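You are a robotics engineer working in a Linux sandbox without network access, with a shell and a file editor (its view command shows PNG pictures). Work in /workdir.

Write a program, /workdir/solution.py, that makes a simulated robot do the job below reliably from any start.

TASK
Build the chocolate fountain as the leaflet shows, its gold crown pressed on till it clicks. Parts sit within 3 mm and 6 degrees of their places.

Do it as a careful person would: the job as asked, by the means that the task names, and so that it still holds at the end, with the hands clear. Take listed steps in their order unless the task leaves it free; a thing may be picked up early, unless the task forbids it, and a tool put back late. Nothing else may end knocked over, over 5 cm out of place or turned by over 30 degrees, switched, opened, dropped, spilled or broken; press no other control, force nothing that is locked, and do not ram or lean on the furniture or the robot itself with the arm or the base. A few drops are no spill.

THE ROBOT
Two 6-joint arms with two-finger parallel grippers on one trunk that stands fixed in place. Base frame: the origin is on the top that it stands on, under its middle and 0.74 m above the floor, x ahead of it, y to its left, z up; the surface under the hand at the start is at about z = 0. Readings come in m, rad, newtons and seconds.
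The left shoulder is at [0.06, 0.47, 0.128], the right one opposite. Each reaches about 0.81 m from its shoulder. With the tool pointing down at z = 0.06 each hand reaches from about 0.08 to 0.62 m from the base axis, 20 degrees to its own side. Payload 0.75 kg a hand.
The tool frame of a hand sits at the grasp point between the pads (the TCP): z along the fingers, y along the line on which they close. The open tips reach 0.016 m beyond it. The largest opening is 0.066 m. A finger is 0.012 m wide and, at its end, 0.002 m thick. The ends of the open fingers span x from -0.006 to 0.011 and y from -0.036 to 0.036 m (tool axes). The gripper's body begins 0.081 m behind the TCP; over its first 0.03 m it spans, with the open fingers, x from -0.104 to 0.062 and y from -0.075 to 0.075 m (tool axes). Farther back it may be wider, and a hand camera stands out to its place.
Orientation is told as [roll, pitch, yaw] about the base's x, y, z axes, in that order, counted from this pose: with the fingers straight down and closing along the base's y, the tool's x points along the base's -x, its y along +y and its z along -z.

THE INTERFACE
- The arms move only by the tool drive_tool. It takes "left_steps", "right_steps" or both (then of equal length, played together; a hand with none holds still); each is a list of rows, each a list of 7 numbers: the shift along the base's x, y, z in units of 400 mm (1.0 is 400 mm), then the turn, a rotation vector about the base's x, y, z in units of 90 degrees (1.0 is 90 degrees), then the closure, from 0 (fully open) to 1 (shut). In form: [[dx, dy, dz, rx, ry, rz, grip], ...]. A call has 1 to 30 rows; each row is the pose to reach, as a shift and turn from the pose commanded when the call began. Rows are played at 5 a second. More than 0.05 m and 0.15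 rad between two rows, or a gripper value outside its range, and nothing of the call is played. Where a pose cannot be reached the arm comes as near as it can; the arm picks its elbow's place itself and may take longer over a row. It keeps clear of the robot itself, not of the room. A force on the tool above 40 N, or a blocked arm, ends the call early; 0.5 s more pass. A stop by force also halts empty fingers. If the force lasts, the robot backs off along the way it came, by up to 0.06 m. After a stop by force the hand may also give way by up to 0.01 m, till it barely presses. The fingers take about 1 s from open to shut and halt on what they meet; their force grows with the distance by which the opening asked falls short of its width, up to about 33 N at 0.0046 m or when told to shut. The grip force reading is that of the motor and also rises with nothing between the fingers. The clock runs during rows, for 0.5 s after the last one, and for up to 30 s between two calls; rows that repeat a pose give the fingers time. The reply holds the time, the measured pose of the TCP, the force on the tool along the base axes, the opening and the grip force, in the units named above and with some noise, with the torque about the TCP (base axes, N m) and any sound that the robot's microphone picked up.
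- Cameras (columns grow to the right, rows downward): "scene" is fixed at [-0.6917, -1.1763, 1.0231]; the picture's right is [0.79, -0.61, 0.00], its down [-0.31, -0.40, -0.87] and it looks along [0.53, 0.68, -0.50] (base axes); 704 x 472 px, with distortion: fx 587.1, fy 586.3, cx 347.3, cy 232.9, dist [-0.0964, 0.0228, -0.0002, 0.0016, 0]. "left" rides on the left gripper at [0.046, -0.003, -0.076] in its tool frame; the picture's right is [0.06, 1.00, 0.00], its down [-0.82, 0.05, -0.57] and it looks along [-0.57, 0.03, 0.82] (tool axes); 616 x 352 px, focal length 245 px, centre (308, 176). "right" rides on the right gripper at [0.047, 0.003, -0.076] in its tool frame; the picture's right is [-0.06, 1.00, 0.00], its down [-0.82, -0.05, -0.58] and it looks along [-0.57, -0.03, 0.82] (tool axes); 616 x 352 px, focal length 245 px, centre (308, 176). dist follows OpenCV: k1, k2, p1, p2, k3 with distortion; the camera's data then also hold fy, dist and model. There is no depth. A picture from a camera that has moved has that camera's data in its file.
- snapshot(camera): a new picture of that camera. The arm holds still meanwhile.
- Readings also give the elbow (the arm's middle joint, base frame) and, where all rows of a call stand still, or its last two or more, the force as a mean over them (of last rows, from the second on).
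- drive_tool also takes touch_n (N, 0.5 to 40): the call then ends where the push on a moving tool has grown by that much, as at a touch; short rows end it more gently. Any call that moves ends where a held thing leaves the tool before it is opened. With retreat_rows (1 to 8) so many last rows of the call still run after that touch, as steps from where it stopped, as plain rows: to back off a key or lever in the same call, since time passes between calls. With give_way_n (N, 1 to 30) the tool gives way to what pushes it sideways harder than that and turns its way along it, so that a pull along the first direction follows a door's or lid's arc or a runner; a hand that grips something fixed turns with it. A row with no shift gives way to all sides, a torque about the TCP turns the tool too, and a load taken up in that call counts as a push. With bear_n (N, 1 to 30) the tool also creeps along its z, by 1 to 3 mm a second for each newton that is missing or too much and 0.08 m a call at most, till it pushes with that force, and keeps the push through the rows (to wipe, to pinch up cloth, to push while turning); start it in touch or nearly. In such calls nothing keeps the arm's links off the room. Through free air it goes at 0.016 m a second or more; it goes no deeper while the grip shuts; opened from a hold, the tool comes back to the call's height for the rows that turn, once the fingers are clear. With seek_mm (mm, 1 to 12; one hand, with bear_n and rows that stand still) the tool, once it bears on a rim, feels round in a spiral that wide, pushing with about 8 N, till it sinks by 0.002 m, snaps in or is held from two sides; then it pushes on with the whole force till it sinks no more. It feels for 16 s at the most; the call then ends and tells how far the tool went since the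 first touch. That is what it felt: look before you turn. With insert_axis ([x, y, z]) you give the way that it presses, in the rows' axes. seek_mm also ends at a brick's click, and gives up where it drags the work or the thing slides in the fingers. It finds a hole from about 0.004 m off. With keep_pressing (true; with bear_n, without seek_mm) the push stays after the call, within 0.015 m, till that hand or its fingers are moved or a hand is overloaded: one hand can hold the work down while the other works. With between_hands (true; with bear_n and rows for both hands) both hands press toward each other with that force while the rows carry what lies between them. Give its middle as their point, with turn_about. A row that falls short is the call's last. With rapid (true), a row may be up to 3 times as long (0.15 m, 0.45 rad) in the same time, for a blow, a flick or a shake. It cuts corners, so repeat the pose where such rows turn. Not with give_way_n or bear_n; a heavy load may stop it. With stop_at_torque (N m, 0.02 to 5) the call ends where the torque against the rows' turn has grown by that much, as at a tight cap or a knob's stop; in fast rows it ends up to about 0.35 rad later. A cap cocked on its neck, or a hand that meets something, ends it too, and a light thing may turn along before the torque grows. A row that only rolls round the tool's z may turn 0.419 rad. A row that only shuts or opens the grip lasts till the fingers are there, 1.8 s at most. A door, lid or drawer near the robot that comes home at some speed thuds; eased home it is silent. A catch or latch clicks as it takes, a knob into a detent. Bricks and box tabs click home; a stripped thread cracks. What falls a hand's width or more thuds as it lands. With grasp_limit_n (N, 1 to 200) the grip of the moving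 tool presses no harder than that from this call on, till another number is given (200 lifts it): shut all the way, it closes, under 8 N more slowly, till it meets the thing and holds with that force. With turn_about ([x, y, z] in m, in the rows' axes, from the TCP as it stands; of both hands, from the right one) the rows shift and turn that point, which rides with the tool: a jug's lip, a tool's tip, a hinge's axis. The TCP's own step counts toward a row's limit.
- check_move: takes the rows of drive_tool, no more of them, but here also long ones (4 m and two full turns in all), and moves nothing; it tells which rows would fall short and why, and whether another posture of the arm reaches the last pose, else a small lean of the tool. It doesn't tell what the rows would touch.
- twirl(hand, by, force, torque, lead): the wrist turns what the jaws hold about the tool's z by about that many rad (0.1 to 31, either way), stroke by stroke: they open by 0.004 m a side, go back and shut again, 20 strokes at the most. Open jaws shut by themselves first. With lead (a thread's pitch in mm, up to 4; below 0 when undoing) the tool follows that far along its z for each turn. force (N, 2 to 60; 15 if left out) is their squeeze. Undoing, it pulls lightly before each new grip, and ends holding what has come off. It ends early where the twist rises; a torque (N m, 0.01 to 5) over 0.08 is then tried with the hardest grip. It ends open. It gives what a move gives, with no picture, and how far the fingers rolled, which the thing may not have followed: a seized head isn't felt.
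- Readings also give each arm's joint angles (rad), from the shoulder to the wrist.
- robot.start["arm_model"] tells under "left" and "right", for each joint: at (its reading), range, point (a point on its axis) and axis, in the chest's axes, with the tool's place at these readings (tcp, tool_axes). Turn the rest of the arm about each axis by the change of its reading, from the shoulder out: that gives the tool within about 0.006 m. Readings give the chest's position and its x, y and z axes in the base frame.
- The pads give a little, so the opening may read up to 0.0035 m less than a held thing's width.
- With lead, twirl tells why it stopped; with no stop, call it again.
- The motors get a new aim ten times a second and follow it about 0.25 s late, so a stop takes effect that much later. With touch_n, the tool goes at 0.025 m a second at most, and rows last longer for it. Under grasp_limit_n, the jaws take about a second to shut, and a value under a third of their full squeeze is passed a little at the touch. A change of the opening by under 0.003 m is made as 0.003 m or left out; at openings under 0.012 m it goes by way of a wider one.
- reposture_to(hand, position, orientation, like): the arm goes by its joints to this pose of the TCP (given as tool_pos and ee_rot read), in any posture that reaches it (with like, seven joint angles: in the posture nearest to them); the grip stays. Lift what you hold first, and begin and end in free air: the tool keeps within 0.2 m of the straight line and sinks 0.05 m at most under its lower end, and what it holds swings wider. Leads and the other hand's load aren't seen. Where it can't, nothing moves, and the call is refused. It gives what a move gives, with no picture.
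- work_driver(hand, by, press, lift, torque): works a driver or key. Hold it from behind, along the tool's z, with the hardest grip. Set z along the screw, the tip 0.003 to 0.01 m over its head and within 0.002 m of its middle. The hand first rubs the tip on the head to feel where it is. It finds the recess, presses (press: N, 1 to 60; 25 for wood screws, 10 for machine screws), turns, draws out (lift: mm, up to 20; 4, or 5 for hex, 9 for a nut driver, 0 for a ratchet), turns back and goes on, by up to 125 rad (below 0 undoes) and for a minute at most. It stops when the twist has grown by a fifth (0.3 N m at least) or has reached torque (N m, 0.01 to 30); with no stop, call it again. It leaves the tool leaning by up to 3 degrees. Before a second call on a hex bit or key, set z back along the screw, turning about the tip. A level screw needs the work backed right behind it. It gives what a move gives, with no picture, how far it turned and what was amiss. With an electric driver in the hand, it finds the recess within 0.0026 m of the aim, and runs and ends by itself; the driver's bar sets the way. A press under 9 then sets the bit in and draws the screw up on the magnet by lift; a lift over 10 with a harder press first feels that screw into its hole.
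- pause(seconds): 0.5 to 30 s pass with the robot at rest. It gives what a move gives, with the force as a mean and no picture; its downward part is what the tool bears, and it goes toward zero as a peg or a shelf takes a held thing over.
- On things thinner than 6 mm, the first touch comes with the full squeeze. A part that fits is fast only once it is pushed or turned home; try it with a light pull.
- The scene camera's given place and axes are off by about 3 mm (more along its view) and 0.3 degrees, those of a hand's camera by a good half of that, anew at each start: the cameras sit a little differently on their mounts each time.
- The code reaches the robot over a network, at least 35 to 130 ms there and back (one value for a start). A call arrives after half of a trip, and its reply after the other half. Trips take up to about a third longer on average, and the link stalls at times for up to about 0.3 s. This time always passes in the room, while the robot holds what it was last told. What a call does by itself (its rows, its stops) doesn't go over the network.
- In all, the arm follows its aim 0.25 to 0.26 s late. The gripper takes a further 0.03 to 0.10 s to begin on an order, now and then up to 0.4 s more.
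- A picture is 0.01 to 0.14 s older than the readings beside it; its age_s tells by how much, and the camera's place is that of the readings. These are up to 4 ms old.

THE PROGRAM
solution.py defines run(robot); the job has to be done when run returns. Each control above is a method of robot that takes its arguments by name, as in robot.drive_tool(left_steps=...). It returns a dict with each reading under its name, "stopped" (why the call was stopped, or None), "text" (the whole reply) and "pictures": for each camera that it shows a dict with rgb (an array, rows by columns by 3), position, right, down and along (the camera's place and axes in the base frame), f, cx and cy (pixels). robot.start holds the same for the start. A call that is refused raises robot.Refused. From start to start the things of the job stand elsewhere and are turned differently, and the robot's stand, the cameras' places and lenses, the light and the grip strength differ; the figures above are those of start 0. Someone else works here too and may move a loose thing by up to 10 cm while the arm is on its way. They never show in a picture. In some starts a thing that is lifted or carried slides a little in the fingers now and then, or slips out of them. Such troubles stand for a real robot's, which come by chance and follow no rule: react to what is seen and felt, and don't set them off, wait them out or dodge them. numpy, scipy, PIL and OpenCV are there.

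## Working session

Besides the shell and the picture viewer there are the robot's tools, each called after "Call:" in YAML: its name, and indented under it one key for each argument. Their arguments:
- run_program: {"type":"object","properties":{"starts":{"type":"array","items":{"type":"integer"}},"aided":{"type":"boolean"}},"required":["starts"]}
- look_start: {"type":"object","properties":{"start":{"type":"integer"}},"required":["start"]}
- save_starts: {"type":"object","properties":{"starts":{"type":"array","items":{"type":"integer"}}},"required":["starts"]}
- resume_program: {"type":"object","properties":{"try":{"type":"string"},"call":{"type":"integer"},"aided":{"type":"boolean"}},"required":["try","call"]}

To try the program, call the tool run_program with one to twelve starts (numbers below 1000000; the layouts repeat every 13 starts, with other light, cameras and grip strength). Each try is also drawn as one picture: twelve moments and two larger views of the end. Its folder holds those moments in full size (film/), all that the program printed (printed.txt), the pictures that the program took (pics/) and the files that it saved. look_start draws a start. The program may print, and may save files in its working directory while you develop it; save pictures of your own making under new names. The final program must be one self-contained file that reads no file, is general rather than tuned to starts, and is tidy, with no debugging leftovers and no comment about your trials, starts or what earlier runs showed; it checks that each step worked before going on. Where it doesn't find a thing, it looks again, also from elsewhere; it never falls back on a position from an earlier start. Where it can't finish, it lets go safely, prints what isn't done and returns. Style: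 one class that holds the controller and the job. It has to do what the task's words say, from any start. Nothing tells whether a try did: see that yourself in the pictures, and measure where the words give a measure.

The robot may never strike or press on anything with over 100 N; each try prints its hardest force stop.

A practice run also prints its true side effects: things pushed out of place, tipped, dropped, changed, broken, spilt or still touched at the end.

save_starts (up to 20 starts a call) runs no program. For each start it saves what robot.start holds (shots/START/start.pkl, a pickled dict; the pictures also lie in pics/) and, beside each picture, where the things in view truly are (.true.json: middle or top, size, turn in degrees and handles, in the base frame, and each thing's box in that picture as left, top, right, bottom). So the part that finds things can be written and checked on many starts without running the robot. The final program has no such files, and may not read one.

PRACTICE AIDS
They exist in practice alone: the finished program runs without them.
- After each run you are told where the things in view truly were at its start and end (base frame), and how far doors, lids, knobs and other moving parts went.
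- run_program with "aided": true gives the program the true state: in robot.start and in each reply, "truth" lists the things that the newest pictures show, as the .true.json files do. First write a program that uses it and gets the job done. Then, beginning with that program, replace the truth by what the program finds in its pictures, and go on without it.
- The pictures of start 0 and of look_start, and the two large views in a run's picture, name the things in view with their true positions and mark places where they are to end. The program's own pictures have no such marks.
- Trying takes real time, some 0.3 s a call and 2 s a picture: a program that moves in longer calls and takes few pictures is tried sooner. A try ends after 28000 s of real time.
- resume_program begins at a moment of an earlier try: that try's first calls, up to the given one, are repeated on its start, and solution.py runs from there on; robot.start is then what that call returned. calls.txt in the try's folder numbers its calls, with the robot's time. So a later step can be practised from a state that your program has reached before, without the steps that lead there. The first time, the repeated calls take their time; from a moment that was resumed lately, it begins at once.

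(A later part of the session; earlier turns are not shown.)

```bash
cd /workdir; cat dev/src/f_move.py dev/src/g_find.py
```

```text
    # ------------------------------------------------------------ planning

    def held(self, hand):
        return next((name for name, thing in self.things.items() if thing.parent == hand), None)

    def reach(self, hand, T):
        """Joint angles that truly bring the tool to the poses T; NaN where they come too near a limit."""
        q = joint_angles(hand, inverse(self.stand(hand)) @ T)
        motors = q - self.error(hand, "offset")
        fine = ((motors > JOINT_LOW + 0.1) & (motors < JOINT_HIGH - 0.1)).all(-1) & (motors[..., 2] > 0.55)
        return np.where(fine[..., None], q, np.nan)

    def balls(self, hand, q, gap=None):
        """Balls that cover the fingers, the palm, the forearm, the upper arm and what is held."""
        groups = list(arm_balls(hand, q, self.gap[hand] if gap is None else gap))
        name = self.held(hand)
        if name:
            cover = surface_balls(SHAPES[name])
            centres = carry(chain(hand, q)[0] @ inverse(self.where(hand)) @ self.where(name), cover[:, :3])
            groups.append(np.concatenate([centres, np.broadcast_to(cover[:, 3:], centres[..., :1].shape)], -1))
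        stand = self.stand(hand)
        return [np.concatenate([carry(stand, group[..., :3]), group[..., 3:]], -1) for group in groups]

    def clearance(self, hand, q, near=(), gap=None, avoid=None):
        """The least free space round an arm in each posture.

        The fingers and their load may touch the things named in near, and then the load may touch the table;
        the hand is steered by sight of these things, so the space to them and to the table counts threefold.
        avoid are balls to keep away from; by default the other arm as it stands.
        """
        fingers, palm, forearm, upper, *load = self.balls(hand, q, gap)
        front, back = np.concatenate([fingers, *load], -2), np.concatenate([palm, forearm], -2)
        both = np.concatenate([front, back], -2)
        whole = np.concatenate([both, upper[..., 3:, :]], -2)
        x, y, z, radius = np.moveaxis(whole, -1, 0)
        low = back if near else both
        own = np.linalg.norm(both[..., :-forearm.shape[-2], None, :3] - upper[..., None, :, :3], axis=-1)
        spaces = [low[..., 2] - low[..., 3] - self.floor, TABLE[0][1] - x - radius,
                  np.maximum(np.minimum(TABLE[1][1] - y, y - TABLE[1][0]), z - CLUTTER_HEIGHT) - radius,
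                  own.min(-1) - 0.04 - both[..., :-forearm.shape[-2], 3], 3 * (fingers[..., 2] - fingers[..., 3])]
        spaces += [distance_to(shape, T, both[..., :3]) - both[..., 3] for shape, T in FIXTURES]
        for name, thing in self.things.items():
            if thing.parent not in HANDS:
                balls, worth = (back, 3) if name in near else (whole, 1)
                spaces.append(worth * (distance_to(SHAPES[name], self.where(name), balls[..., :3]) - balls[..., 3]))
        if self.leaflet is not None:
            local = carry(inverse(self.leaflet), whole[..., :3])
            spaces.append((local @ LEAFLET_HULL[:, :3].T + LEAFLET_HULL[:, 3]).max(-1) - radius - 0.01)
        if avoid is None:
            avoid = np.vstack(self.balls(OTHER[hand], self.joints(OTHER[hand])))
        least = np.min([space.min(-1) for space in spaces], axis=0)
        return np.minimum(least, ball_gap(whole, avoid)) if len(avoid) else least

    def rate(self, hand, T, wanted=0.03, **conditions):
        """For each sequence of poses, its joint angles, its clearance and how well it suits the arm."""
        q = self.reach(hand, T)
        with np.errstate(invalid="ignore"):
            fine = (q[..., 4] > 0.22).all(-1) & (np.abs(np.diff(q, axis=-2)) < 1.2).all((-1, -2))
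        space, merit = np.full((2,) + fine.shape, -np.inf)
        if fine.any():
            good = q[fine]
            space[fine] = self.clearance(hand, good, **conditions).min(-1)
            merit[fine] = (np.minimum(space[fine], wanted) + 0.02 * np.minimum(good[..., 4].min(-1), 0.55)
                           + 0.02 * np.minimum(good[..., 2].min(-1), 1.3)
                           - 0.002 * np.abs(good[..., [3, 5]]).mean(-2).sum(-1)
                           + 0.02 * np.minimum(np.minimum(good - JOINT_LOW, JOINT_HIGH - good).min((-1, -2)), 0.5))
        return q, space, merit

    def routes(self, hand, start, goal):
        """Yields lists of postures that lead from start to goal, the plainest first."""
        def tool(q):
            return self.stand(hand) @ chain(hand, q)[0]

        def raised(q, height):
            same = self.reach(hand, shifted(tool(q), height * UP))
            return same if np.abs(same - q).max() < 1.5 else q - [0, 2 * height, 0, 0, 0, 0]

        def straight(a, b):
            twist = twist_between(tool(a), tool(b), tool(a)[:3, 3])
            return [self.reach(hand, motion(share * twist, tool(a)[:3, 3]) @ tool(a)) for share in (0.25, 0.5, 0.75)]

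        def length(stops):
            return np.linalg.norm(np.diff(tool(stops)[:, :3, 3], axis=0), axis=1).sum() + 0.02 * len(stops)

        starts, goals = ([[]] + [[raised(q, height)] for height in (0.06, 0.13, 0.2, 0.28)] for q in (start, goal))
        plain = [np.array([start, *a, *middle, *b, goal]) for a, b in itertools.product(starts, goals)
                 for middle in ([], straight([start, *a][-1], [*b, goal][0]))]
        yield from sorted((stops for stops in plain if np.isfinite(stops).all()), key=length)
        random = np.random.default_rng(0)
        for size in np.linspace(0.1, 0.5, 80):
            a, b = (raised(q, random.uniform(0, 0.2)) for q in (start, goal))
            via = (a + b) / 2 + size * random.normal([0, -0.7, 0, 0, 0, 0], 1)
            via[4] = max(via[4], 0.25)
            yield [start, a, np.clip(via, JOINT_LOW + 0.3, JOINT_HIGH - 0.3), b, goal]

    def route(self, hand, goal, margin=0.03):
        """A route with more free space the farther it lies from both ends, on which a load hardly sways."""
        start, best = self.joints(hand), (-0.4 * margin, None)
        ends, up = self.clearance(hand, np.array([start, goal])) - 3 * MM, chain(hand, start)[0][2, :3]
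        sway = min(np.pi, LOAD_SWAY + np.arccos(np.clip(chain(hand, goal)[0][2, :3] @ up, -1, 1)))
        for stops in self.routes(hand, start, goal):
            q = np.vstack([np.linspace(a, b, 2 + int(np.abs(b - a).max() / 0.04)) for a, b in zip(stops, stops[1:])])
            T = chain(hand, q)[0]
            way = np.r_[0, np.linalg.norm(np.diff(T[:, :3, 3], axis=0), axis=1).cumsum()]
            needed = np.minimum(margin, np.minimum(ends[0] + 0.1 * way, ends[1] + 0.1 * (way[-1] - way)))
            slack = (self.clearance(hand, q) - needed).min()
            if self.held(hand):
                slack = min(slack, 0.02 * ((T[:, 2, :3] @ up).min() - np.cos(sway)) + 1e-9)
            if slack >= 0:
                return stops
            best = max(best, (slack, stops), key=lambda option: option[0])
        if best[1] is None:
            raise RuntimeError(f"the {hand} arm has no free way")
        return best[1]

    # ------------------------------------------------------------ moving

    def aim(self, hand, q):
        """The motor angles to ask for, so that the links come to rest at q."""
        return q - self.play(hand, q) - [0, SHOULDER_GIVE * gravity_torques(hand, q)[0][0], 0, 0, 0, 0]

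    def travel(self, hand, goal):
        """Goes through free air to a posture, in hops so short that the arm keeps to the route."""
        stops = self.route(hand, goal)
        for a, b in zip(stops, stops[1:]):
            count = int(np.ceil((np.abs(b - a) * [1, 1, 1, 0.5, 0.7, 0.4]).max() / 0.7 - 1e-6))
            for q in np.linspace(a, b, count + 1)[1:]:
                motors = self.aim(hand, q)
                T = chain(hand, motors)[0]
                self.check(self.robot.reposture_to(
                    hand=hand, position=T[:3, 3].tolist(), like=np.insert(motors, 2, 0).tolist(),
                    orientation=Rotation.from_matrix(T[:3, :3] @ FINGERS_DOWN).as_euler("xyz").tolist()))

    def drive(self, hand, twists, **options):
        """Plays rows of shifts and turns, counted from the pose now commanded; returns the reply."""
        rows = np.c_[twists[:, :3] / 0.4, twists[:, 3:] / (np.pi / 2), np.full(len(twists), self.grip[hand])]
        return self.robot.drive_tool(**{hand + "_steps": rows.tolist()}, **options)

    def check(self, reply):
        """Takes over a reply, and objects if the move was stopped or a hold has given way."""
        before = self.gap
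        self.take(reply)
        for hand in HANDS:
            if self.held(hand) and self.gap[hand] < before[hand] - 2.5 * MM:
                raise RuntimeError(f"the {self.held(hand)} has slipped")
        if reply["stopped"]:
            raise RuntimeError(reply["stopped"])

    def shift(self, hand, step, turn=np.zeros(3), pace=10 * MM):
        """Moves the tool in a straight line, by pace in each row."""
        count = int(min(29, 1 + max(np.linalg.norm(step) / pace, np.linalg.norm(turn) / 0.05)))
        share = np.minimum(np.arange(1, count + 2) / count, 1)[:, None]
        self.check(self.drive(hand, share * np.r_[step, turn]))

    def steer(self, hand, goal, slack=1.5 * DEG, pace=10 * MM):
        """Moves the tool by what it lacks of the pose goal; a turn smaller than slack is left out."""
        now = self.where(hand)
        twist = twist_between(now, goal, now[:3, 3])
        self.shift(hand, twist[:3], twist[3:] * (np.linalg.norm(twist[3:]) > slack), pace)

    def go(self, hand, goal, within, pace=10 * MM):
        """Steers again and again, since the joints' friction holds the tool back."""
        for _ in range(6):
            if self.miss(hand, goal) > within:
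                self.steer(hand, goal, pace=pace)

    def miss(self, hand, goal):
        return np.linalg.norm(self.where(hand)[:3, 3] - goal[:3, 3])

    def open_to(self, hand, gap):
        self.grip[hand] = float(np.clip(1 - gap / OPENING, 0, 1))
        self.check(self.drive(hand, np.zeros((1, 6))))

    def posture(self, hand, heading, radius, height, tilt):
        """Joint angles with the tool at radius from the shoulder; heading counts toward the robot's middle."""
        yaw = -SIDE[hand] * heading * DEG
        place = SHOULDER[hand] * [1, 1, 0] + [radius * np.cos(yaw), radius * np.sin(yaw), height]
        return joint_angles(hand, pose(place, attitude(yaw, tilt * DEG)))

    def rest(self, hand):
        self.travel(hand, self.posture(hand, *REST))

    def hand_for(self, place):
        """The hand that is nearer to a place, with the other one put out of its way."""
        hand = min(HANDS, key=lambda hand: np.linalg.norm(place - SHOULDER[hand]))
        self.rest(OTHER[hand])
        return hand

    def face(self, hand, target, yaw, dip, distance, margin=0.035, **conditions):
        """Aims a camera at target, as nearly as it can along that yaw and dip and from that distance.

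        The target shows beside the fingers. Tells whether there was room.
        """
        mount = self.mount[hand]
        sight = mount[:3, :3] @ [0, -np.sin(SIGHT_OFF_FINGERS), np.cos(SIGHT_OFF_FINGERS)]
        aside, steeper, farther = (axis.ravel() for axis in np.meshgrid(
            np.arange(-90, 91, 15) * DEG, np.arange(-8, 25, 8) * DEG, np.arange(0, 0.2, 0.022)))
        R = attitude(yaw + aside, np.pi / 2 - dip - steeper - np.arctan2(-sight[0], sight[2]))
        places = target - np.einsum("nij,nj->ni", R, mount[:3, 3] + (distance + farther)[:, None] * sight)
        q, space, merit = self.rate(hand, pose(places, R)[:, None], margin + 5 * MM, **conditions)
        merit -= 0.1 * farther + 0.015 * np.abs(aside) + 0.025 * np.abs(steeper)
        best = np.where(space > margin, merit, -np.inf).argmax()
        if space[best] > margin:
            self.travel(hand, q[best, 0])
        return space[best] > margin


    # ------------------------------------------------------------ finding the things

    def survey(self):
        """Pictures of the table from above, from other places each time."""
        views, turn = [], next(self.survey_turns)
        for hand in HANDS:
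            self.rest(OTHER[hand])
            for heading, *others in SURVEY:
                self.travel(hand, self.posture(hand, heading + turn, *others))
                views.append(self.look(hand))
        return views

    def look_round(self, hand, target, distance, angles):
        """Yields views of target; angles are pairs of a yaw off the shoulder's line and a dip, in degrees."""
        for side, dip in angles:
            if self.face(hand, target, yaw_of(target - SHOULDER[hand]) + side * DEG, dip * DEG, distance):
                yield self.look(hand)

    def locate(self, views, covers=()):
        """Notes in each view where its camera was and which pixels are free of the hands and of covers.

        A cover is given by points all over its surface.
        """
        for view in views:
            with self.as_in(view):
                view.camera = self.camera(view.hand)[0]
                hulls = self.hand_shadows(view.hand, inverse(view.camera))
            pixels = grid((2, view.size[0]), (2, view.size[1]), 4)
            rays = (pixels - np.r_[view.centre, 0]) / view.f + UP
            hidden = np.any([hidden_by_hull(planes, 0.3 * rays) for planes in hulls], axis=0)
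            free = cv2.resize((~hidden).astype(np.uint8).reshape(len(np.unique(pixels[:, 1])), -1),
                              tuple(view.size), interpolation=cv2.INTER_NEAREST)
            for points in (carry(inverse(view.camera), cover) for cover in covers):
                if points[:, 2].max() > 0.015:
                    border = cv2.convexHull(project(view, points[points[:, 2] > 0.015]).astype(np.int32))
                    cv2.polylines(cv2.fillConvexPoly(free, border, 0), [border], True, 0, 9)
            view.free, view.soft = free > 0, cv2.GaussianBlur(view.directions, (0, 0), 1.3)
        return views

    def find_base(self, views):
        """Takes the biggest red patch on the table for the base."""
        patches = [(0, None)]
        for view in self.locate(views):
            red = cv2.morphologyEx(tint_map(view, "red").astype(np.uint8), cv2.MORPH_OPEN, np.ones((2, 2)))
            for contour in cv2.findContours(red, cv2.RETR_EXTERNAL, cv2.CHAIN_APPROX_SIMPLE)[0]:
                corners = (cv2.convexHull(contour)[:, 0] - view.centre) / view.f
                rays = np.c_[corners, np.ones(len(corners))] @ view.camera[:3, :3].T
                if len(rays) > 4 and unit(rays)[:, 2].max() < -0.35:
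                    spots = view.camera[:3, 3] + rays * (0.04 - view.camera[2, 3]) / rays[:, 2:]
                    middle, sides, _ = cv2.minAreaRect(spots[:, :2].astype(np.float32))
                    if TABLE[0][0] < middle[0] < TABLE[0][1] and TABLE[1][0] < middle[1] < TABLE[1][1]:
                        patches.append((min(sides), middle))
        width, middle = max(patches, key=lambda patch: patch[0])
        if width > 0.09:
            self.put("base", None, pose([*middle, 0]), spread(25, 0, 0))
        return width > 0.09

    def calibrate(self, hand):
        """Learns an arm's errors by looking at the base from several sides; returns the views that showed it."""
        views = self.look_round(hand, self.where("base")[:3, 3] + 0.05 * UP, 0.22, CALIBRATION)
        good = [view for view in views if self.measure(view, "base", SURE_FIT)]
        if len(good) < 2:
            raise RuntimeError(f"the {hand} camera cannot make out the base")
        return good

    def read_label(self, views):
        """Turns the base so that its x axis points to its label, as a corner of its hexagonal spindle does."""
        T, angles = self.where("base"), np.arange(360) * DEG
        redness, count = np.zeros((2, 360))
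        for view, height in itertools.product(self.locate(views), LABEL_HEIGHTS):
            points = carry(T, ring(LABEL_RADIUS, height, angles))
            colours, seen = read_map(view, view.image, carry(inverse(view.camera), points))
            seen &= (unit(view.camera[:3, 3] - points) * (ring(1, 0, angles) @ T[:3, :3].T)).sum(1) > 0.25
            redness += seen * (colours[:, 0] > 1.35 * colours[:, 1])
            count += seen
        label = (count - 2 * redness) / (count + 1)
        score = sum(np.roll(label, shift) for shift in range(-LABEL_SPAN // 2, LABEL_SPAN // 2 + 1))
        self.things["base"].pose[:3, :3] @= about(2, angles[score.argmax()])

    def vacant(self, places, name):
        """At which places a thing could stand, given the others that are known."""
        others = [(SHAPES[other], self.where(other))
                  for other, thing in self.things.items() if thing.parent is None and other != name]
        free = [np.linalg.norm(places - T[:3, 3], axis=-1) > 0.85 * (shape.radius + SHAPES[name].radius)
                for shape, T in others + FIXTURES]
        if self.leaflet is not None:
            local = (places - self.leaflet[:3, 3]) @ self.leaflet[:3, :3]
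            free.append((local[..., 0] < LEAFLET_FACE[0, 0]) | (np.abs(local[..., 1]) > LEAFLET_FACE[1, 1]))
        return np.all(free, axis=0)

    def find_leaflet(self, views):
        places, best = grid((0.3, TABLE[0][1]), (-0.5, 0.5), 5 * MM), (LEAFLET_SUPPORT, None)
        for yaw in np.arange(-10, 11, 2) * DEG:
            support, share = np.sum([leaflet_support(view, places, yaw) for view in views], axis=0)
            score = support / (share + 1)
            if score.max() > best[0]:
                best = score.max(), pose(places[score.argmax()], about(2, yaw))
        self.leaflet = best[1]

    def explore(self):
        """Finds the base, learns the arms' errors from it and finds all the parts."""
        views = self.survey()
        if not self.find_base(views):
            views += self.survey()
            if not self.find_base(views):
                raise RuntimeError("the base is not to be seen")
        close = []
        for hand in HANDS[::-1]:
            self.rest(OTHER[hand])
            close += self.calibrate(hand)
            self.rest(hand)
        self.read_label(close)
        self.find_leaflet(self.locate(views))
        for name in sorted(SHAPES.keys() - {"base", "auger"}, key=lambda name: -SHAPES[name].radius):
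            if not self.spot(views, name, SURE_FIND):
                self.search_table(name)
        self.put("auger", "holder", shifted(self.where("holder"), SHAPES["holder"].height * UP), ON_PEG)
        self.floor = 0

    def spot(self, views, name, least, tilts=(0,), region=TABLE):
        """Puts a thing on the table as the views bear out best, at one of tilts; tells whether they do so enough."""
        def merit(candidate):
            support, T = candidate
            self.put(name, None, T, LYING if abs(T[2, 2]) < 0.99 else ON_TABLE)
            scores = self.scores(views, name)
            return support / 2 + sum(scores) / (len(scores) + 0.5) - 0.05 * (T[2, 2] < 0.99)

        covers = [carry(self.where(other), surface_balls(SHAPES[other])[:, :3])
                  for other in self.things if other != name]
        if self.leaflet is not None:
            covers.append(carry(self.leaflet, LEAFLET_BORDER))
        places, views = grid(*region, 4 * MM), self.locate(views, covers)
        places = places[self.vacant(places, name)]
        candidates = [found for tilt in tilts for found in likely_poses(views, SHAPES[name], tilt, places)]
        return merit(max(candidates, key=merit)) >= least and self.confirm(views, name)

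    def search_table(self, name, tilts=(0,)):
        """Looks for a thing on the table, by turns round its likeliest place and all over. Returns the views."""
        for least in (SURE_FIND, FAINT_FIND):
            place = self.where(name)[:3, 3] * [1, 1, 0]
            views = list(self.look_round(self.hand_for(place), place, 0.3, SEARCH))
            if len(views) > 1 and self.spot(views, name, least, tilts, place[:2, None] + [-0.15, 0.15]):
                return views
            views += self.survey()
            if self.spot(views, name, least, tilts):
                return views
        raise RuntimeError(f"the {name} is not to be found")

    def search_tower(self, name):
        """Tells whether a part is on the tower, on its seat or stuck above it."""
        seat = self.seat(name)
        views = list(self.look_round(self.hand_for(seat), seat + SHAPES[name].height / 2 * UP, 0.2, SIDE_VIEWS))
        for view in views:
            self.measure(view, "base")
        heights = np.arange(0, PARTS[name].gates[0][1] + 5 * MM, 10 * MM)
        poses = pose(seat + heights[:, None] * UP)
        return len(views) > 1 and self.guess(views, name, "base", poses, ON_TOWER) and self.confirm(views, name)

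    def search_holder(self):
        """Finds the holder again and tells whether the auger is on it."""
        views = self.search_table("holder")
        top = shifted(self.where("holder"), SHAPES["holder"].height * UP)
        return self.guess(views, "auger", "holder", [top], ON_PEG)

    def search(self, name):
        """Finds a part that has left its place."""
        last = self.where(name)[:3, 3] * [1, 1, 0]
        self.floor = TALLEST_THING
        try:
            if np.linalg.norm(last - self.where("base")[:3, 3]) < 0.1 and self.search_tower(name):
                return self.accept(name)
            if name != "auger" or not self.search_holder():
                self.put(name, None, pose(last), ON_TABLE)
                self.search_table(name, np.r_[0, FALLS[name]] * DEG)
        except self.troubles:
            self.put(name, None, pose(last), ON_TABLE)
            raise
        finally:
            self.floor = 0

    def search_base(self, hand):
        views = self.look_round(hand, self.where("base")[:3, 3] + 0.05 * UP, 0.32, SEARCH)
        self.base_seen = any(self.follow(view, "base", spread(40, 0, 0)) for view in views)
        if not self.base_seen:
            raise RuntimeError("the base is not to be found")
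        if "auger" not in self.tower:
            self.read_label(self.calibrate(hand))
```

```bash
cd /workdir; cat dev/src/h_pick.py dev/src/i_place.py dev/src/j_job.py
```

```text
    # ------------------------------------------------------------ picking up

    def grasps(self, name, T, tilt, yaws=ALL_YAWS):
        """Tool poses that grip a part at T as for putting it on; yaws and tilt count in the part's frame."""
        R, past = attitude(yaws, tilt), PARTS[name].depth * np.sin(tilt) - PAD_WIDTH / 2 * np.cos(tilt)
        return T @ pose(ring(past, PARTS[name].tip, yaws) - R @ FINGER_CORNER, R)

    def seat(self, name):
        return self.where("base")[:3, 3] + PARTS[name].seat * UP

    def hover(self, name):
        """The height over its seat at which a part is well clear of the tower."""
        top = max(self.where(below)[2, 3] + SHAPES[below].height for below in self.tower)
        return top + 0.035 - PARTS[name].seat

    def way_down(self, name, seated):
        """For tool poses with the part on its seat: the ways from above the tower to there and away."""
        high = self.hover(name) * UP
        return np.stack([shifted(seated, high), shifted(seated, high / 2), seated, backed(seated, 0.07)], 1)

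    def allowed(self, hand, q, margin):
        """Whether the robot lets a hand come into a posture, and by margin nearer to its own foot."""
        now, T = chain(hand, self.motors[hand])[0], chain(hand, self.aim(hand, q))[0]
        step = T[:3, 3] - now[:3, 3] + margin * (unit((SHOULDER[hand] - T[:3, 3]) * [1, 1, 0]) - UP)
        row = np.r_[step / 0.4, rotation_vector(T[:3, :3] @ now[:3, :3].T) / (np.pi / 2), 0]
        return "no clear posture" not in self.robot.check_move(**{hand + "_steps": [row.tolist()]})["text"]

    def holds(self, hand, name):
        """Yields the holds for putting a part on, with the room and the ease that the arm would have at the tower."""
        for tilt in PARTS[name].tilts:
            way = self.way_down(name, self.grasps(name, pose(self.seat(name)), tilt))
            _, room, ease = self.rate(hand, way, near=[name] + self.tower, gap=PARTS[name].width, avoid=())
            direct = room[ease.argmax()] > 3 * MM
            room, ease = (room[ease.argmax()], ease.max()) if direct else (np.inf, 0)
            yield Record(grasps=self.grasps(name, self.where(name), tilt), width=PARTS[name].width, direct=direct,
                         rescue=False, room=room, ease=ease + 0.01 * min(tilt, 30 * DEG))

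    def rescues(self, name):
        """Yields the holds for lifting an overturned part; the best leave its top free for the other hand."""
        for spec, tilt in itertools.product(RESCUES.get(name, ()), RESCUE_TILTS):
            R = attitude(ALL_YAWS, tilt) @ about(0, spec.cant)
            ends = R @ (FINGER_CORNER - [PAD_WIDTH / 2, 0, spec.depth])
            yield Record(grasps=self.where(name) @ pose(ring(spec.off, spec.along, ALL_YAWS + np.pi / 2) - ends, R),
                         width=spec.width, direct=False, rescue=True, room=np.inf,
                         ease=-0.04 * np.cos(tilt) - 0.4 * spec.along)

    def plan(self, name):
        """Chooses the hand and the hold by which to take a part.

        A hold with which it cannot be put on comes last: it serves to hand it over or move it to a better spot.
        """
        T, parent, options = self.where(name), self.things[name].parent, []
        near = [name] + {"holder": ["holder"], "base": self.tower}.get(parent, [])
        lift, avoid = (0, np.vstack(self.balls(parent, self.joints(parent))[:4])) if parent in HANDS else (LIFT, ())
        rescues = list(self.rescues(name)) if parent is None and overturned(T) else []
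        for hand in [hand for hand in HANDS if hand != parent]:
            for hold in [*self.holds(hand, name), *rescues]:
                gap, lifted = min(OPENING, hold.width + SPARE_GAP), shifted(hold.grasps, lift * UP)
                way = np.stack([backed(hold.grasps, back) for back in (*APPROACH[:2], 0)] + [lifted], 1)
                q, space, merit = self.rate(hand, way, near=near, gap=gap, avoid=avoid)
                space = np.minimum(space, hold.room)
                merit += hold.ease + 2 * np.minimum(space, 12 * MM)
                options += [Record(hand=hand, grasp=hold.grasps[i], part=T, gap=gap, q=q[i], merit=merit[i],
                                   **vars(hold)) for i in np.flatnonzero(space > 3 * MM)]
        options.sort(key=lambda option: -option.merit)
        for direct, margin in itertools.product((True, False), (8 * MM, 3 * MM, 0)):
            for option in [option for option in options if option.direct == direct][:40]:
                if self.allowed(option.hand, option.q[2], margin):
                    return option
        raise RuntimeError(f"no hand can get at the {name}")

    def sight(self, hand, name):
        """Makes sure that a thing still stands where it did, and corrects its place."""
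        view, parent = self.look(hand), self.things[name].parent
        if SHAPES[name].helix:
            self.guess([view], name, parent, [self.where(name)], ON_PEG if parent == "holder" else LYING)
        if not self.follow(view, name, spread(6, 0, 0)):
            raise RuntimeError(f"the {name} is not where it was")

    def approach(self, plan, name):
        """Brings the open fingers round a part, steering by sight."""
        hand, parent = plan.hand, self.things[name].parent
        self.open_to(hand, plan.gap)
        if parent not in HANDS:
            self.rest(OTHER[hand])
            if self.face(hand, self.where(name)[:3, 3], yaw_of(-plan.grasp[:3, 0]), 55 * DEG, 0.3):
                self.sight(hand, "holder" if parent == "holder" else name)
        self.travel(hand, plan.q[0])
        for distances in [[back] for back in APPROACH] + [CLOSING_IN]:
            self.sight(hand, name)
            goal = axis_change(plan.part, self.where(name)) @ plan.grasp
            for back in distances:
                self.steer(hand, backed(goal, back), slack=(1.5 if back in APPROACH else 4) * DEG)
        self.go(hand, goal, 2.5 * MM)
        if self.miss(hand, goal) > 3.5 * MM:
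            raise RuntimeError(f"the fingers do not get round the {name}")

    def pick(self, name):
        """Takes a part from where it rests, or from the other hand."""
        plan, parent = self.plan(name), self.things[name].parent
        self.approach(plan, name)
        hand, T = plan.hand, self.where(name)
        self.open_to(hand, 0)
        if not plan.width - 6 * MM < self.gap[hand] < plan.width + 3 * MM:
            raise RuntimeError(f"the fingers have no proper hold of the {name}")
        if parent != "base":
            self.origin = T if plan.rescue else pose(T[:3, 3] * [1, 1, 0])
        self.tries_left, self.width = TRIES_PER_HOLD, plan.width
        self.put(name, hand, self.where(name), IN_HAND * (4 if overturned(T) else 1))
        self.check_hold(hand, name)
        self.reset((hand, "load"), np.diag(1.5 * ARM_ERRORS["sag"]))
        if parent in HANDS:
            self.release(parent)
            self.rest(parent)
        else:
            self.lift_clear(hand, name)
        self.loosen(name, IN_HAND * 4 * overturned(T))
        self.check_hold(hand, name)

    def hold_out(self, name):
        """Brings a rescued part to where the other hand can take it the right way round."""
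        giver, random, count = self.things[name].parent, np.random.default_rng(self.tries_left), 400
        self.rest(OTHER[giver])
        R = attitude(random.uniform(-np.pi, 0, count) * SIDE[giver], random.uniform(0, 100 * DEG, count))
        offers = pose(random.uniform(*MEETING_PLACES, (count, 3)), R @ about(2, random.uniform(-np.pi, np.pi, count)))
        q, space, merit = self.rate(giver, np.stack([offers, backed(offers, 0.07)], 1), avoid=())
        merit[space < 0.03] = -np.inf
        for i in np.flatnonzero(space >= 0.03):
            T = offers[i] @ inverse(self.where(giver)) @ self.where(name)
            grasps = np.concatenate([self.grasps(name, T, tilt, ALL_YAWS[::3]) for tilt in PARTS[name].tilts])
            merit[i] += self.rate(OTHER[giver], np.stack([backed(grasps, APPROACH[0]), grasps], 1), gap=OPENING,
                                  avoid=np.vstack(self.balls(giver, q[i, 0])[:4]))[2].max()
        if not np.isfinite(merit.max()):
            raise RuntimeError(f"the {name} cannot be handed over")
        self.travel(giver, q[merit.argmax(), 0])
        self.check_hold(giver, name)

    def lift_clear(self, hand, name):
        """Draws the held part straight up; in short steps as long as it is on the tower or on the holder."""
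        start, T = self.where(hand), self.where(name)
        over = [other for other in ("base", "holder") if np.linalg.norm((T - self.where(other))[:2, 3]) < 0.03]
        low = underside(SHAPES[name], T)
        top = PARTS[name].seat + self.hover(name) if "base" in over else LIFT + 0.02 * len(over)
        for height in np.arange(low + 8 * MM, top - 0.03, 8 * MM) if over else ():
            self.steer(hand, shifted(start, (height - low) * UP), pace=4 * MM)
        self.go(hand, shifted(start, max(0, top - low) * UP), 12 * MM, pace=5 * MM)

    def slips(self, hand):
        """The ways in which a part may have slid down or swung round between the fingers."""
        down = -self.where(hand)[2, :3]
        return [pose(way * down) for way in SLIDES] + [pose(4 * MM * down, about(1, turn)) for turn in SWINGS]

    def sees_hold(self, hand, name):
        """Finds out how a part now sits in the fingers; tells whether that could be seen."""
        view = self.look(hand)
        self.loosen(name, CREEP)
        return self.follow(view, name, SLIP, SURE_FIT) or self.follow(view, name, SLIP, FAINT_FIT, self.slips(hand))

    def check_hold(self, hand, name):
        if not self.sees_hold(hand, name):
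            raise RuntimeError(f"the {name} is not to be made out in the fingers")

    def set_down(self, hand, name):
        """Puts the held part on a free spot of the table, near where it came from, and lets go."""
        self.rest(OTHER[hand])
        hold, turns = inverse(self.where(name)) @ self.where(hand), about(2, np.arange(0, 360, 20) * DEG)
        spots = np.repeat(self.origin[:3, 3] + grid((-0.12, 0.13), (-0.12, 0.13), 0.04), len(turns), 0)
        rests = pose(spots, np.tile(turns, (len(spots) // len(turns), 1, 1)) @ self.origin[:3, :3])
        way = np.stack([shifted(rests @ hold, LIFT * UP), rests @ hold, backed(rests @ hold, 0.07)], 1)
        q, space, merit = self.rate(hand, way, near=[name], avoid=())
        awkward = np.abs(np.linalg.norm((spots - SHOULDER[hand])[:, :2], axis=1) - HANDY_REACH)
        order = np.argsort(0.1 * awkward + 0.03 * np.linalg.norm(spots - self.origin[:3, 3], axis=1) - merit)[:30]
        best = next((i for i in order if space[i] > 5 * MM and self.allowed(hand, q[i, 1], 3 * MM)), None)
        if best is None:
            raise RuntimeError(f"there is no room to put the {name} down")
        self.travel(hand, q[best, 0])
        self.sees_hold(hand, name)
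        goal = rests[best] @ inverse(self.where(name)) @ self.where(hand)
        for height in (0.03, 0.014, 0.006, 0.001, -0.002):
            self.steer(hand, shifted(goal, height * UP), pace=5 * MM)
        self.put(name, None, shifted(rests[best], (self.where(name) - rests[best])[:3, 3] * [1, 1, 0]), ON_TABLE)
        self.release(hand)

    def release(self, hand):
        self.reset((hand, "load"), np.diag(ARM_ERRORS["load"]))
        self.open_to(hand, self.gap[hand] + 15 * MM)
        self.go(hand, backed(self.where(hand), 0.07), 12 * MM, pace=6 * MM)

    # ------------------------------------------------------------ putting on

    def bring(self, hand, name):
        """Carries the held part upright over the tower; returns the balls that the arm sweeps from there on."""
        turns = np.arange(30, 360, 60 if name == "auger" else 7.5) * DEG + yaw_of(self.where("base")[:3, 0])
        for _ in range(3):
            hold = inverse(self.where(name)) @ self.where(hand)
            way = self.way_down(name, pose(self.seat(name), about(2, turns)) @ hold)
            q, space, merit = self.rate(hand, way, near=self.tower, avoid=())
            best = (merit - 0.002 * np.nan_to_num(np.abs(q[:, 0] - self.joints(hand))[:, 3:].sum(1))).argmax()
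            if space[best] < 0:
                break
            self.travel(hand, q[best, 0])
            self.check_hold(hand, name)
            if tilt_of(self.where(name)) < 6 * DEG:
                return np.concatenate(self.balls(hand, q[best]), 1).reshape(-1, 4)
        self.tries_left = 0
        raise RuntimeError(f"the {name} cannot be put on as it is held")

    def watch(self, eye, target, swept):
        """Puts a camera where it sees target crosswise to the other hand, and keeps out of that one's way."""
        own = yaw_of(target - SHOULDER[eye])
        crosswise = own + wrap(yaw_of(self.where(OTHER[eye])[:3, 1]) - own, np.pi)
        if not self.face(eye, target, crosswise, 22 * DEG, 0.16, 0.025, avoid=swept):
            raise RuntimeError(f"the {eye} hand finds no place to watch from")

    def observe(self, hand, name, onto):
        """Looks with both cameras at the tower and the part that is being put on."""
        self.check_hold(hand, name)
        view = self.look(OTHER[hand])
        self.base_seen = self.measure(view, "base", FAINT_FIT)
        if not self.base_seen:
            raise RuntimeError("the base is not where it was")
        if onto != "base":
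            self.measure(view, onto)
        if not self.measure(view, name):
            self.follow(view, name, SLIP, moves=self.slips(hand))

    def misfit(self, name, onto, gate):
        """A part's height over its seat, the level way from its mouth to the gate, and the turn that rights it."""
        spec, T, below = PARTS[name], self.where(name), self.where(onto)
        mouth = T[:3, 3] + spec.mouth * T[:3, 2]
        centre = below[:3, 3] + below[:3, 2] * (spec.seat + gate + spec.mouth - below[2, 3])
        turn = np.cross(T[:3, 2], UP)
        if name == "auger":
            wanted = yaw_of(self.where("base")[:3, 0]) + AUGER_TURNS[self.tries_left - 1]
            turn[2] = wrap(wanted - yaw_of(T[:3, 0]), 60 * DEG)
        height = mouth[2] - spec.mouth - spec.seat
        return Record(height=height, mouth=mouth, aside=(centre - mouth) * [1, 1, 0], turn=turn)

    def line_up(self, hand, name, onto, gate):
        """Lowers the held part in ever smaller steps to just above a gate, upright and on its axis."""
        seen_at = np.inf
        for _ in range(50):
            left = self.misfit(name, onto, gate).height - gate
            if not 0.65 * seen_at - 1 * MM < left < seen_at + 4 * MM:
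                self.observe(hand, name, onto)
                seen_at = left
            misfit = self.misfit(name, onto, gate)
            left = misfit.height - gate
            astray = np.linalg.norm(misfit.aside) > 1.5 * MM + 0.3 * abs(left) or tilt_of(self.where(name)) > 4 * DEG
            if left < (-2.5 * MM if astray else 1.3 * MM):
                return
            turn = misfit.turn * (left > 10 * MM and np.linalg.norm(misfit.turn) > 0.7 * DEG)
            drop = min(0, left - 15 * MM) if astray else np.clip(0.3 * left, 1 * MM, 25 * MM)
            step = (misfit.aside * (0.9 if left > 10 * MM else 0.6) - drop * UP
                    + np.cross(turn, self.where(hand)[:3, 3] - misfit.mouth))
            self.shift(hand, step, turn, pace=6 * MM)
        raise RuntimeError(f"the {name} does not come into line with the {onto}")

    def enter(self, hand, name, onto, gate):
        """Pushes the mouth through a gate; feels for the hole if the part stands on the rim."""
        for push, gain in ((6 * MM, 0.3), (3 * MM, 1.5), (0, 0)):
            if push:
                self.shift(hand, gain * self.misfit(name, onto, gate).aside - push * UP, pace=3 * MM)
            else:
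                self.take(self.drive(hand, np.zeros((3, 6)), bear_n=5, seek_mm=3, insert_axis=[0, 0, -1]))
            self.observe(hand, name, onto)
            if self.misfit(name, onto, gate).height < gate - 2.5 * MM:
                return
        raise RuntimeError(f"the {name} does not go onto the {onto}")

    def settle(self, hand, name, onto, gate):
        """Lowers the part till it is on its seat or goes no farther."""
        for _ in range(8):
            height = self.misfit(name, onto, gate).height
            if height < 0.5 * MM:
                return
            self.shift(hand, -min(height + 1 * MM, 12 * MM) * UP, pace=4 * MM)
            self.observe(hand, name, onto)
            if self.misfit(name, onto, gate).height > height - 0.2 * min(height, 12 * MM):
                return

    def put_on(self, name):
        hand, spec = self.things[name].parent, PARTS[name]
        swept = self.bring(hand, name)
        self.clicked &= name != "crown"
        for onto, gate in spec.gates:
            self.watch(OTHER[hand], self.seat(name) + (gate + spec.mouth) * UP, swept)
            self.line_up(hand, name, onto, gate)
            self.enter(hand, name, onto, gate)
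        self.settle(hand, name, *spec.gates[-1])
        self.put(name, "base", self.where(name), spread(0.6, 1, 0.8, 5 * (name == "auger")))
        self.release(hand)
        seen = False
        for view in map(self.look, HANDS):
            self.measure(view, "base")
            seen |= self.follow(view, name, spread(1, 6, 2))
        if seen:
            self.accept(name)
        if name not in self.tower:
            raise RuntimeError(f"the {name} is not on its seat")

    def accept(self, name):
        """Counts a part to the tower if it is on its seat."""
        T = self.where(name)
        if (np.abs(T[:3, 3] - self.seat(name)) < SEATED).all() and tilt_of(T) < 5 * DEG:
            self.tower.append(name)

    def press(self, name):
        """Sets both fingertips into the crown's bowl and bears down till it clicks."""
        hand = self.hand_for(self.seat(name))
        self.open_to(hand, PRESS_GAP)
        yaw, tilts = yaw_of(self.seat(name) - SHOULDER[hand])[None], PARTS[name].tilts
        inside = np.concatenate([self.grasps(name, pose(self.seat(name)), tilt, yaw) for tilt in tilts])
        q, space, merit = self.rate(hand, np.stack([shifted(inside, 0.05 * UP), inside], 1), near=self.tower)
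        if space.max() < 0:
            raise RuntimeError(f"no hand can press the {name}")
        self.travel(hand, q[merit.argmax(), 0])
        above = self.where(hand)
        try:
            for height in (0.03, 0.018, 0.008, 0.002):
                if not self.follow(self.look(hand), name, spread(2, 0, 0)):
                    self.tower.remove(name)
                    raise RuntimeError(f"the {name} is not to be seen on the column")
                goal = self.grasps(name, pose(self.where(name)[:3, 3]), tilts[merit.argmax()], yaw)[0]
                self.steer(hand, shifted(goal, height * UP), pace=5 * MM)
            self.bear_down(hand)
        finally:
            self.open_to(hand, PRESS_GAP - 8 * MM)
            self.go(hand, above, 12 * MM, pace=6 * MM)
        self.follow(self.look(hand), name, spread(1, 2, 0))
        if not self.clicked:
            raise RuntimeError(f"the {name} has not clicked")

    def bear_down(self, hand):
        """Pushes ever harder and keeps the tool from straying, till a click is heard; then eases off."""
        start, led = self.where(hand), np.zeros(6)
        while not self.clicked and self.reply[hand + "_ft_force"][2] < PRESS_LIMIT and led[2] > -0.12:
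            now = self.where(hand)
            twist = twist_between(now, start, now[:3, 3])
            twist[2] = -PRESS_STEP
            self.shift(hand, twist[:3], twist[3:], pace=4 * MM)
            led += twist
        self.shift(hand, -led[:3], -led[3:], pace=6 * MM)

    # ------------------------------------------------------------ the job

    def withdraw(self, hand):
        """Opens an empty hand and draws it back from whatever it is close to."""
        self.reset((hand, "load"), np.diag(ARM_ERRORS["load"]))
        self.open_to(hand, OPENING)
        if self.clearance(hand, self.joints(hand)[None])[0] < 0.025:
            self.go(hand, backed(self.where(hand), 0.07), 12 * MM, pace=6 * MM)

    def get_clear(self):
        """Lifts a part that is still held off what it is on, and frees the empty hands."""
        self.take(self.robot.pause(seconds=0.5))
        for hand in HANDS:
            name = self.held(hand)
            if name and self.gap[hand] > min(EMPTY_GAP, self.width - 6 * MM):
                self.lift_clear(hand, name)
                continue
            if name:
                self.put(name, None, pose(self.where(name)[:3, 3] * [1, 1, 0]), ON_TABLE)
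            self.withdraw(hand)

    def recover(self, name):
        """After a mishap, finds out where the part is now. A hold that has failed too often is given up."""
        self.get_clear()
        hand = self.things[name].parent
        if not self.base_seen:
            self.search_base(OTHER[hand] if hand in HANDS else self.hand_for(self.seat(name)))
        if hand in HANDS:
            self.tries_left = max(0, self.tries_left - 1)
            if not self.tries_left or not self.sees_hold(hand, name):
                self.set_down(hand, name)
        elif name not in self.tower:
            self.search(name)

    def add(self, name):
        """Does one step of the leaflet, and tries again where something goes wrong."""
        for attempt in range(ATTEMPTS):
            try:
                if attempt:
                    self.recover(name)
                if name not in self.tower:
                    if self.things[name].parent not in HANDS:
                        self.pick(name)
                    if overturned(self.origin):
                        self.hold_out(name)
                        self.pick(name)
                    self.put_on(name)
                if name == "crown" and not self.clicked:
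                    self.press(name)
                return
            except self.troubles as trouble:
                print(f"Trouble with the {name}: {trouble}")
        raise RuntimeError(f"the {name} could not be put on")

    def finish(self):
        """Puts down what is still held and takes the hands away."""
        try:
            self.get_clear()
            for hand in filter(self.held, HANDS):
                self.set_down(hand, self.held(hand))
            for hand in HANDS:
                self.rest(hand)
        except self.troubles as trouble:
            print(f"The hands stay where they are: {trouble}")

    def build(self):
        """Does the whole job and tells what is left undone."""
        steps = list(PARTS)
        try:
            self.explore()
            while steps:
                self.add(steps[0])
                del steps[0]
        except self.troubles as trouble:
            print(f"Giving up: {trouble}")
        self.finish()
        print(f"Not done: {', '.join(steps)}" if steps else "The fountain is built and its crown has clicked.")


def run(robot):
    FountainBuilder(robot).build()
```

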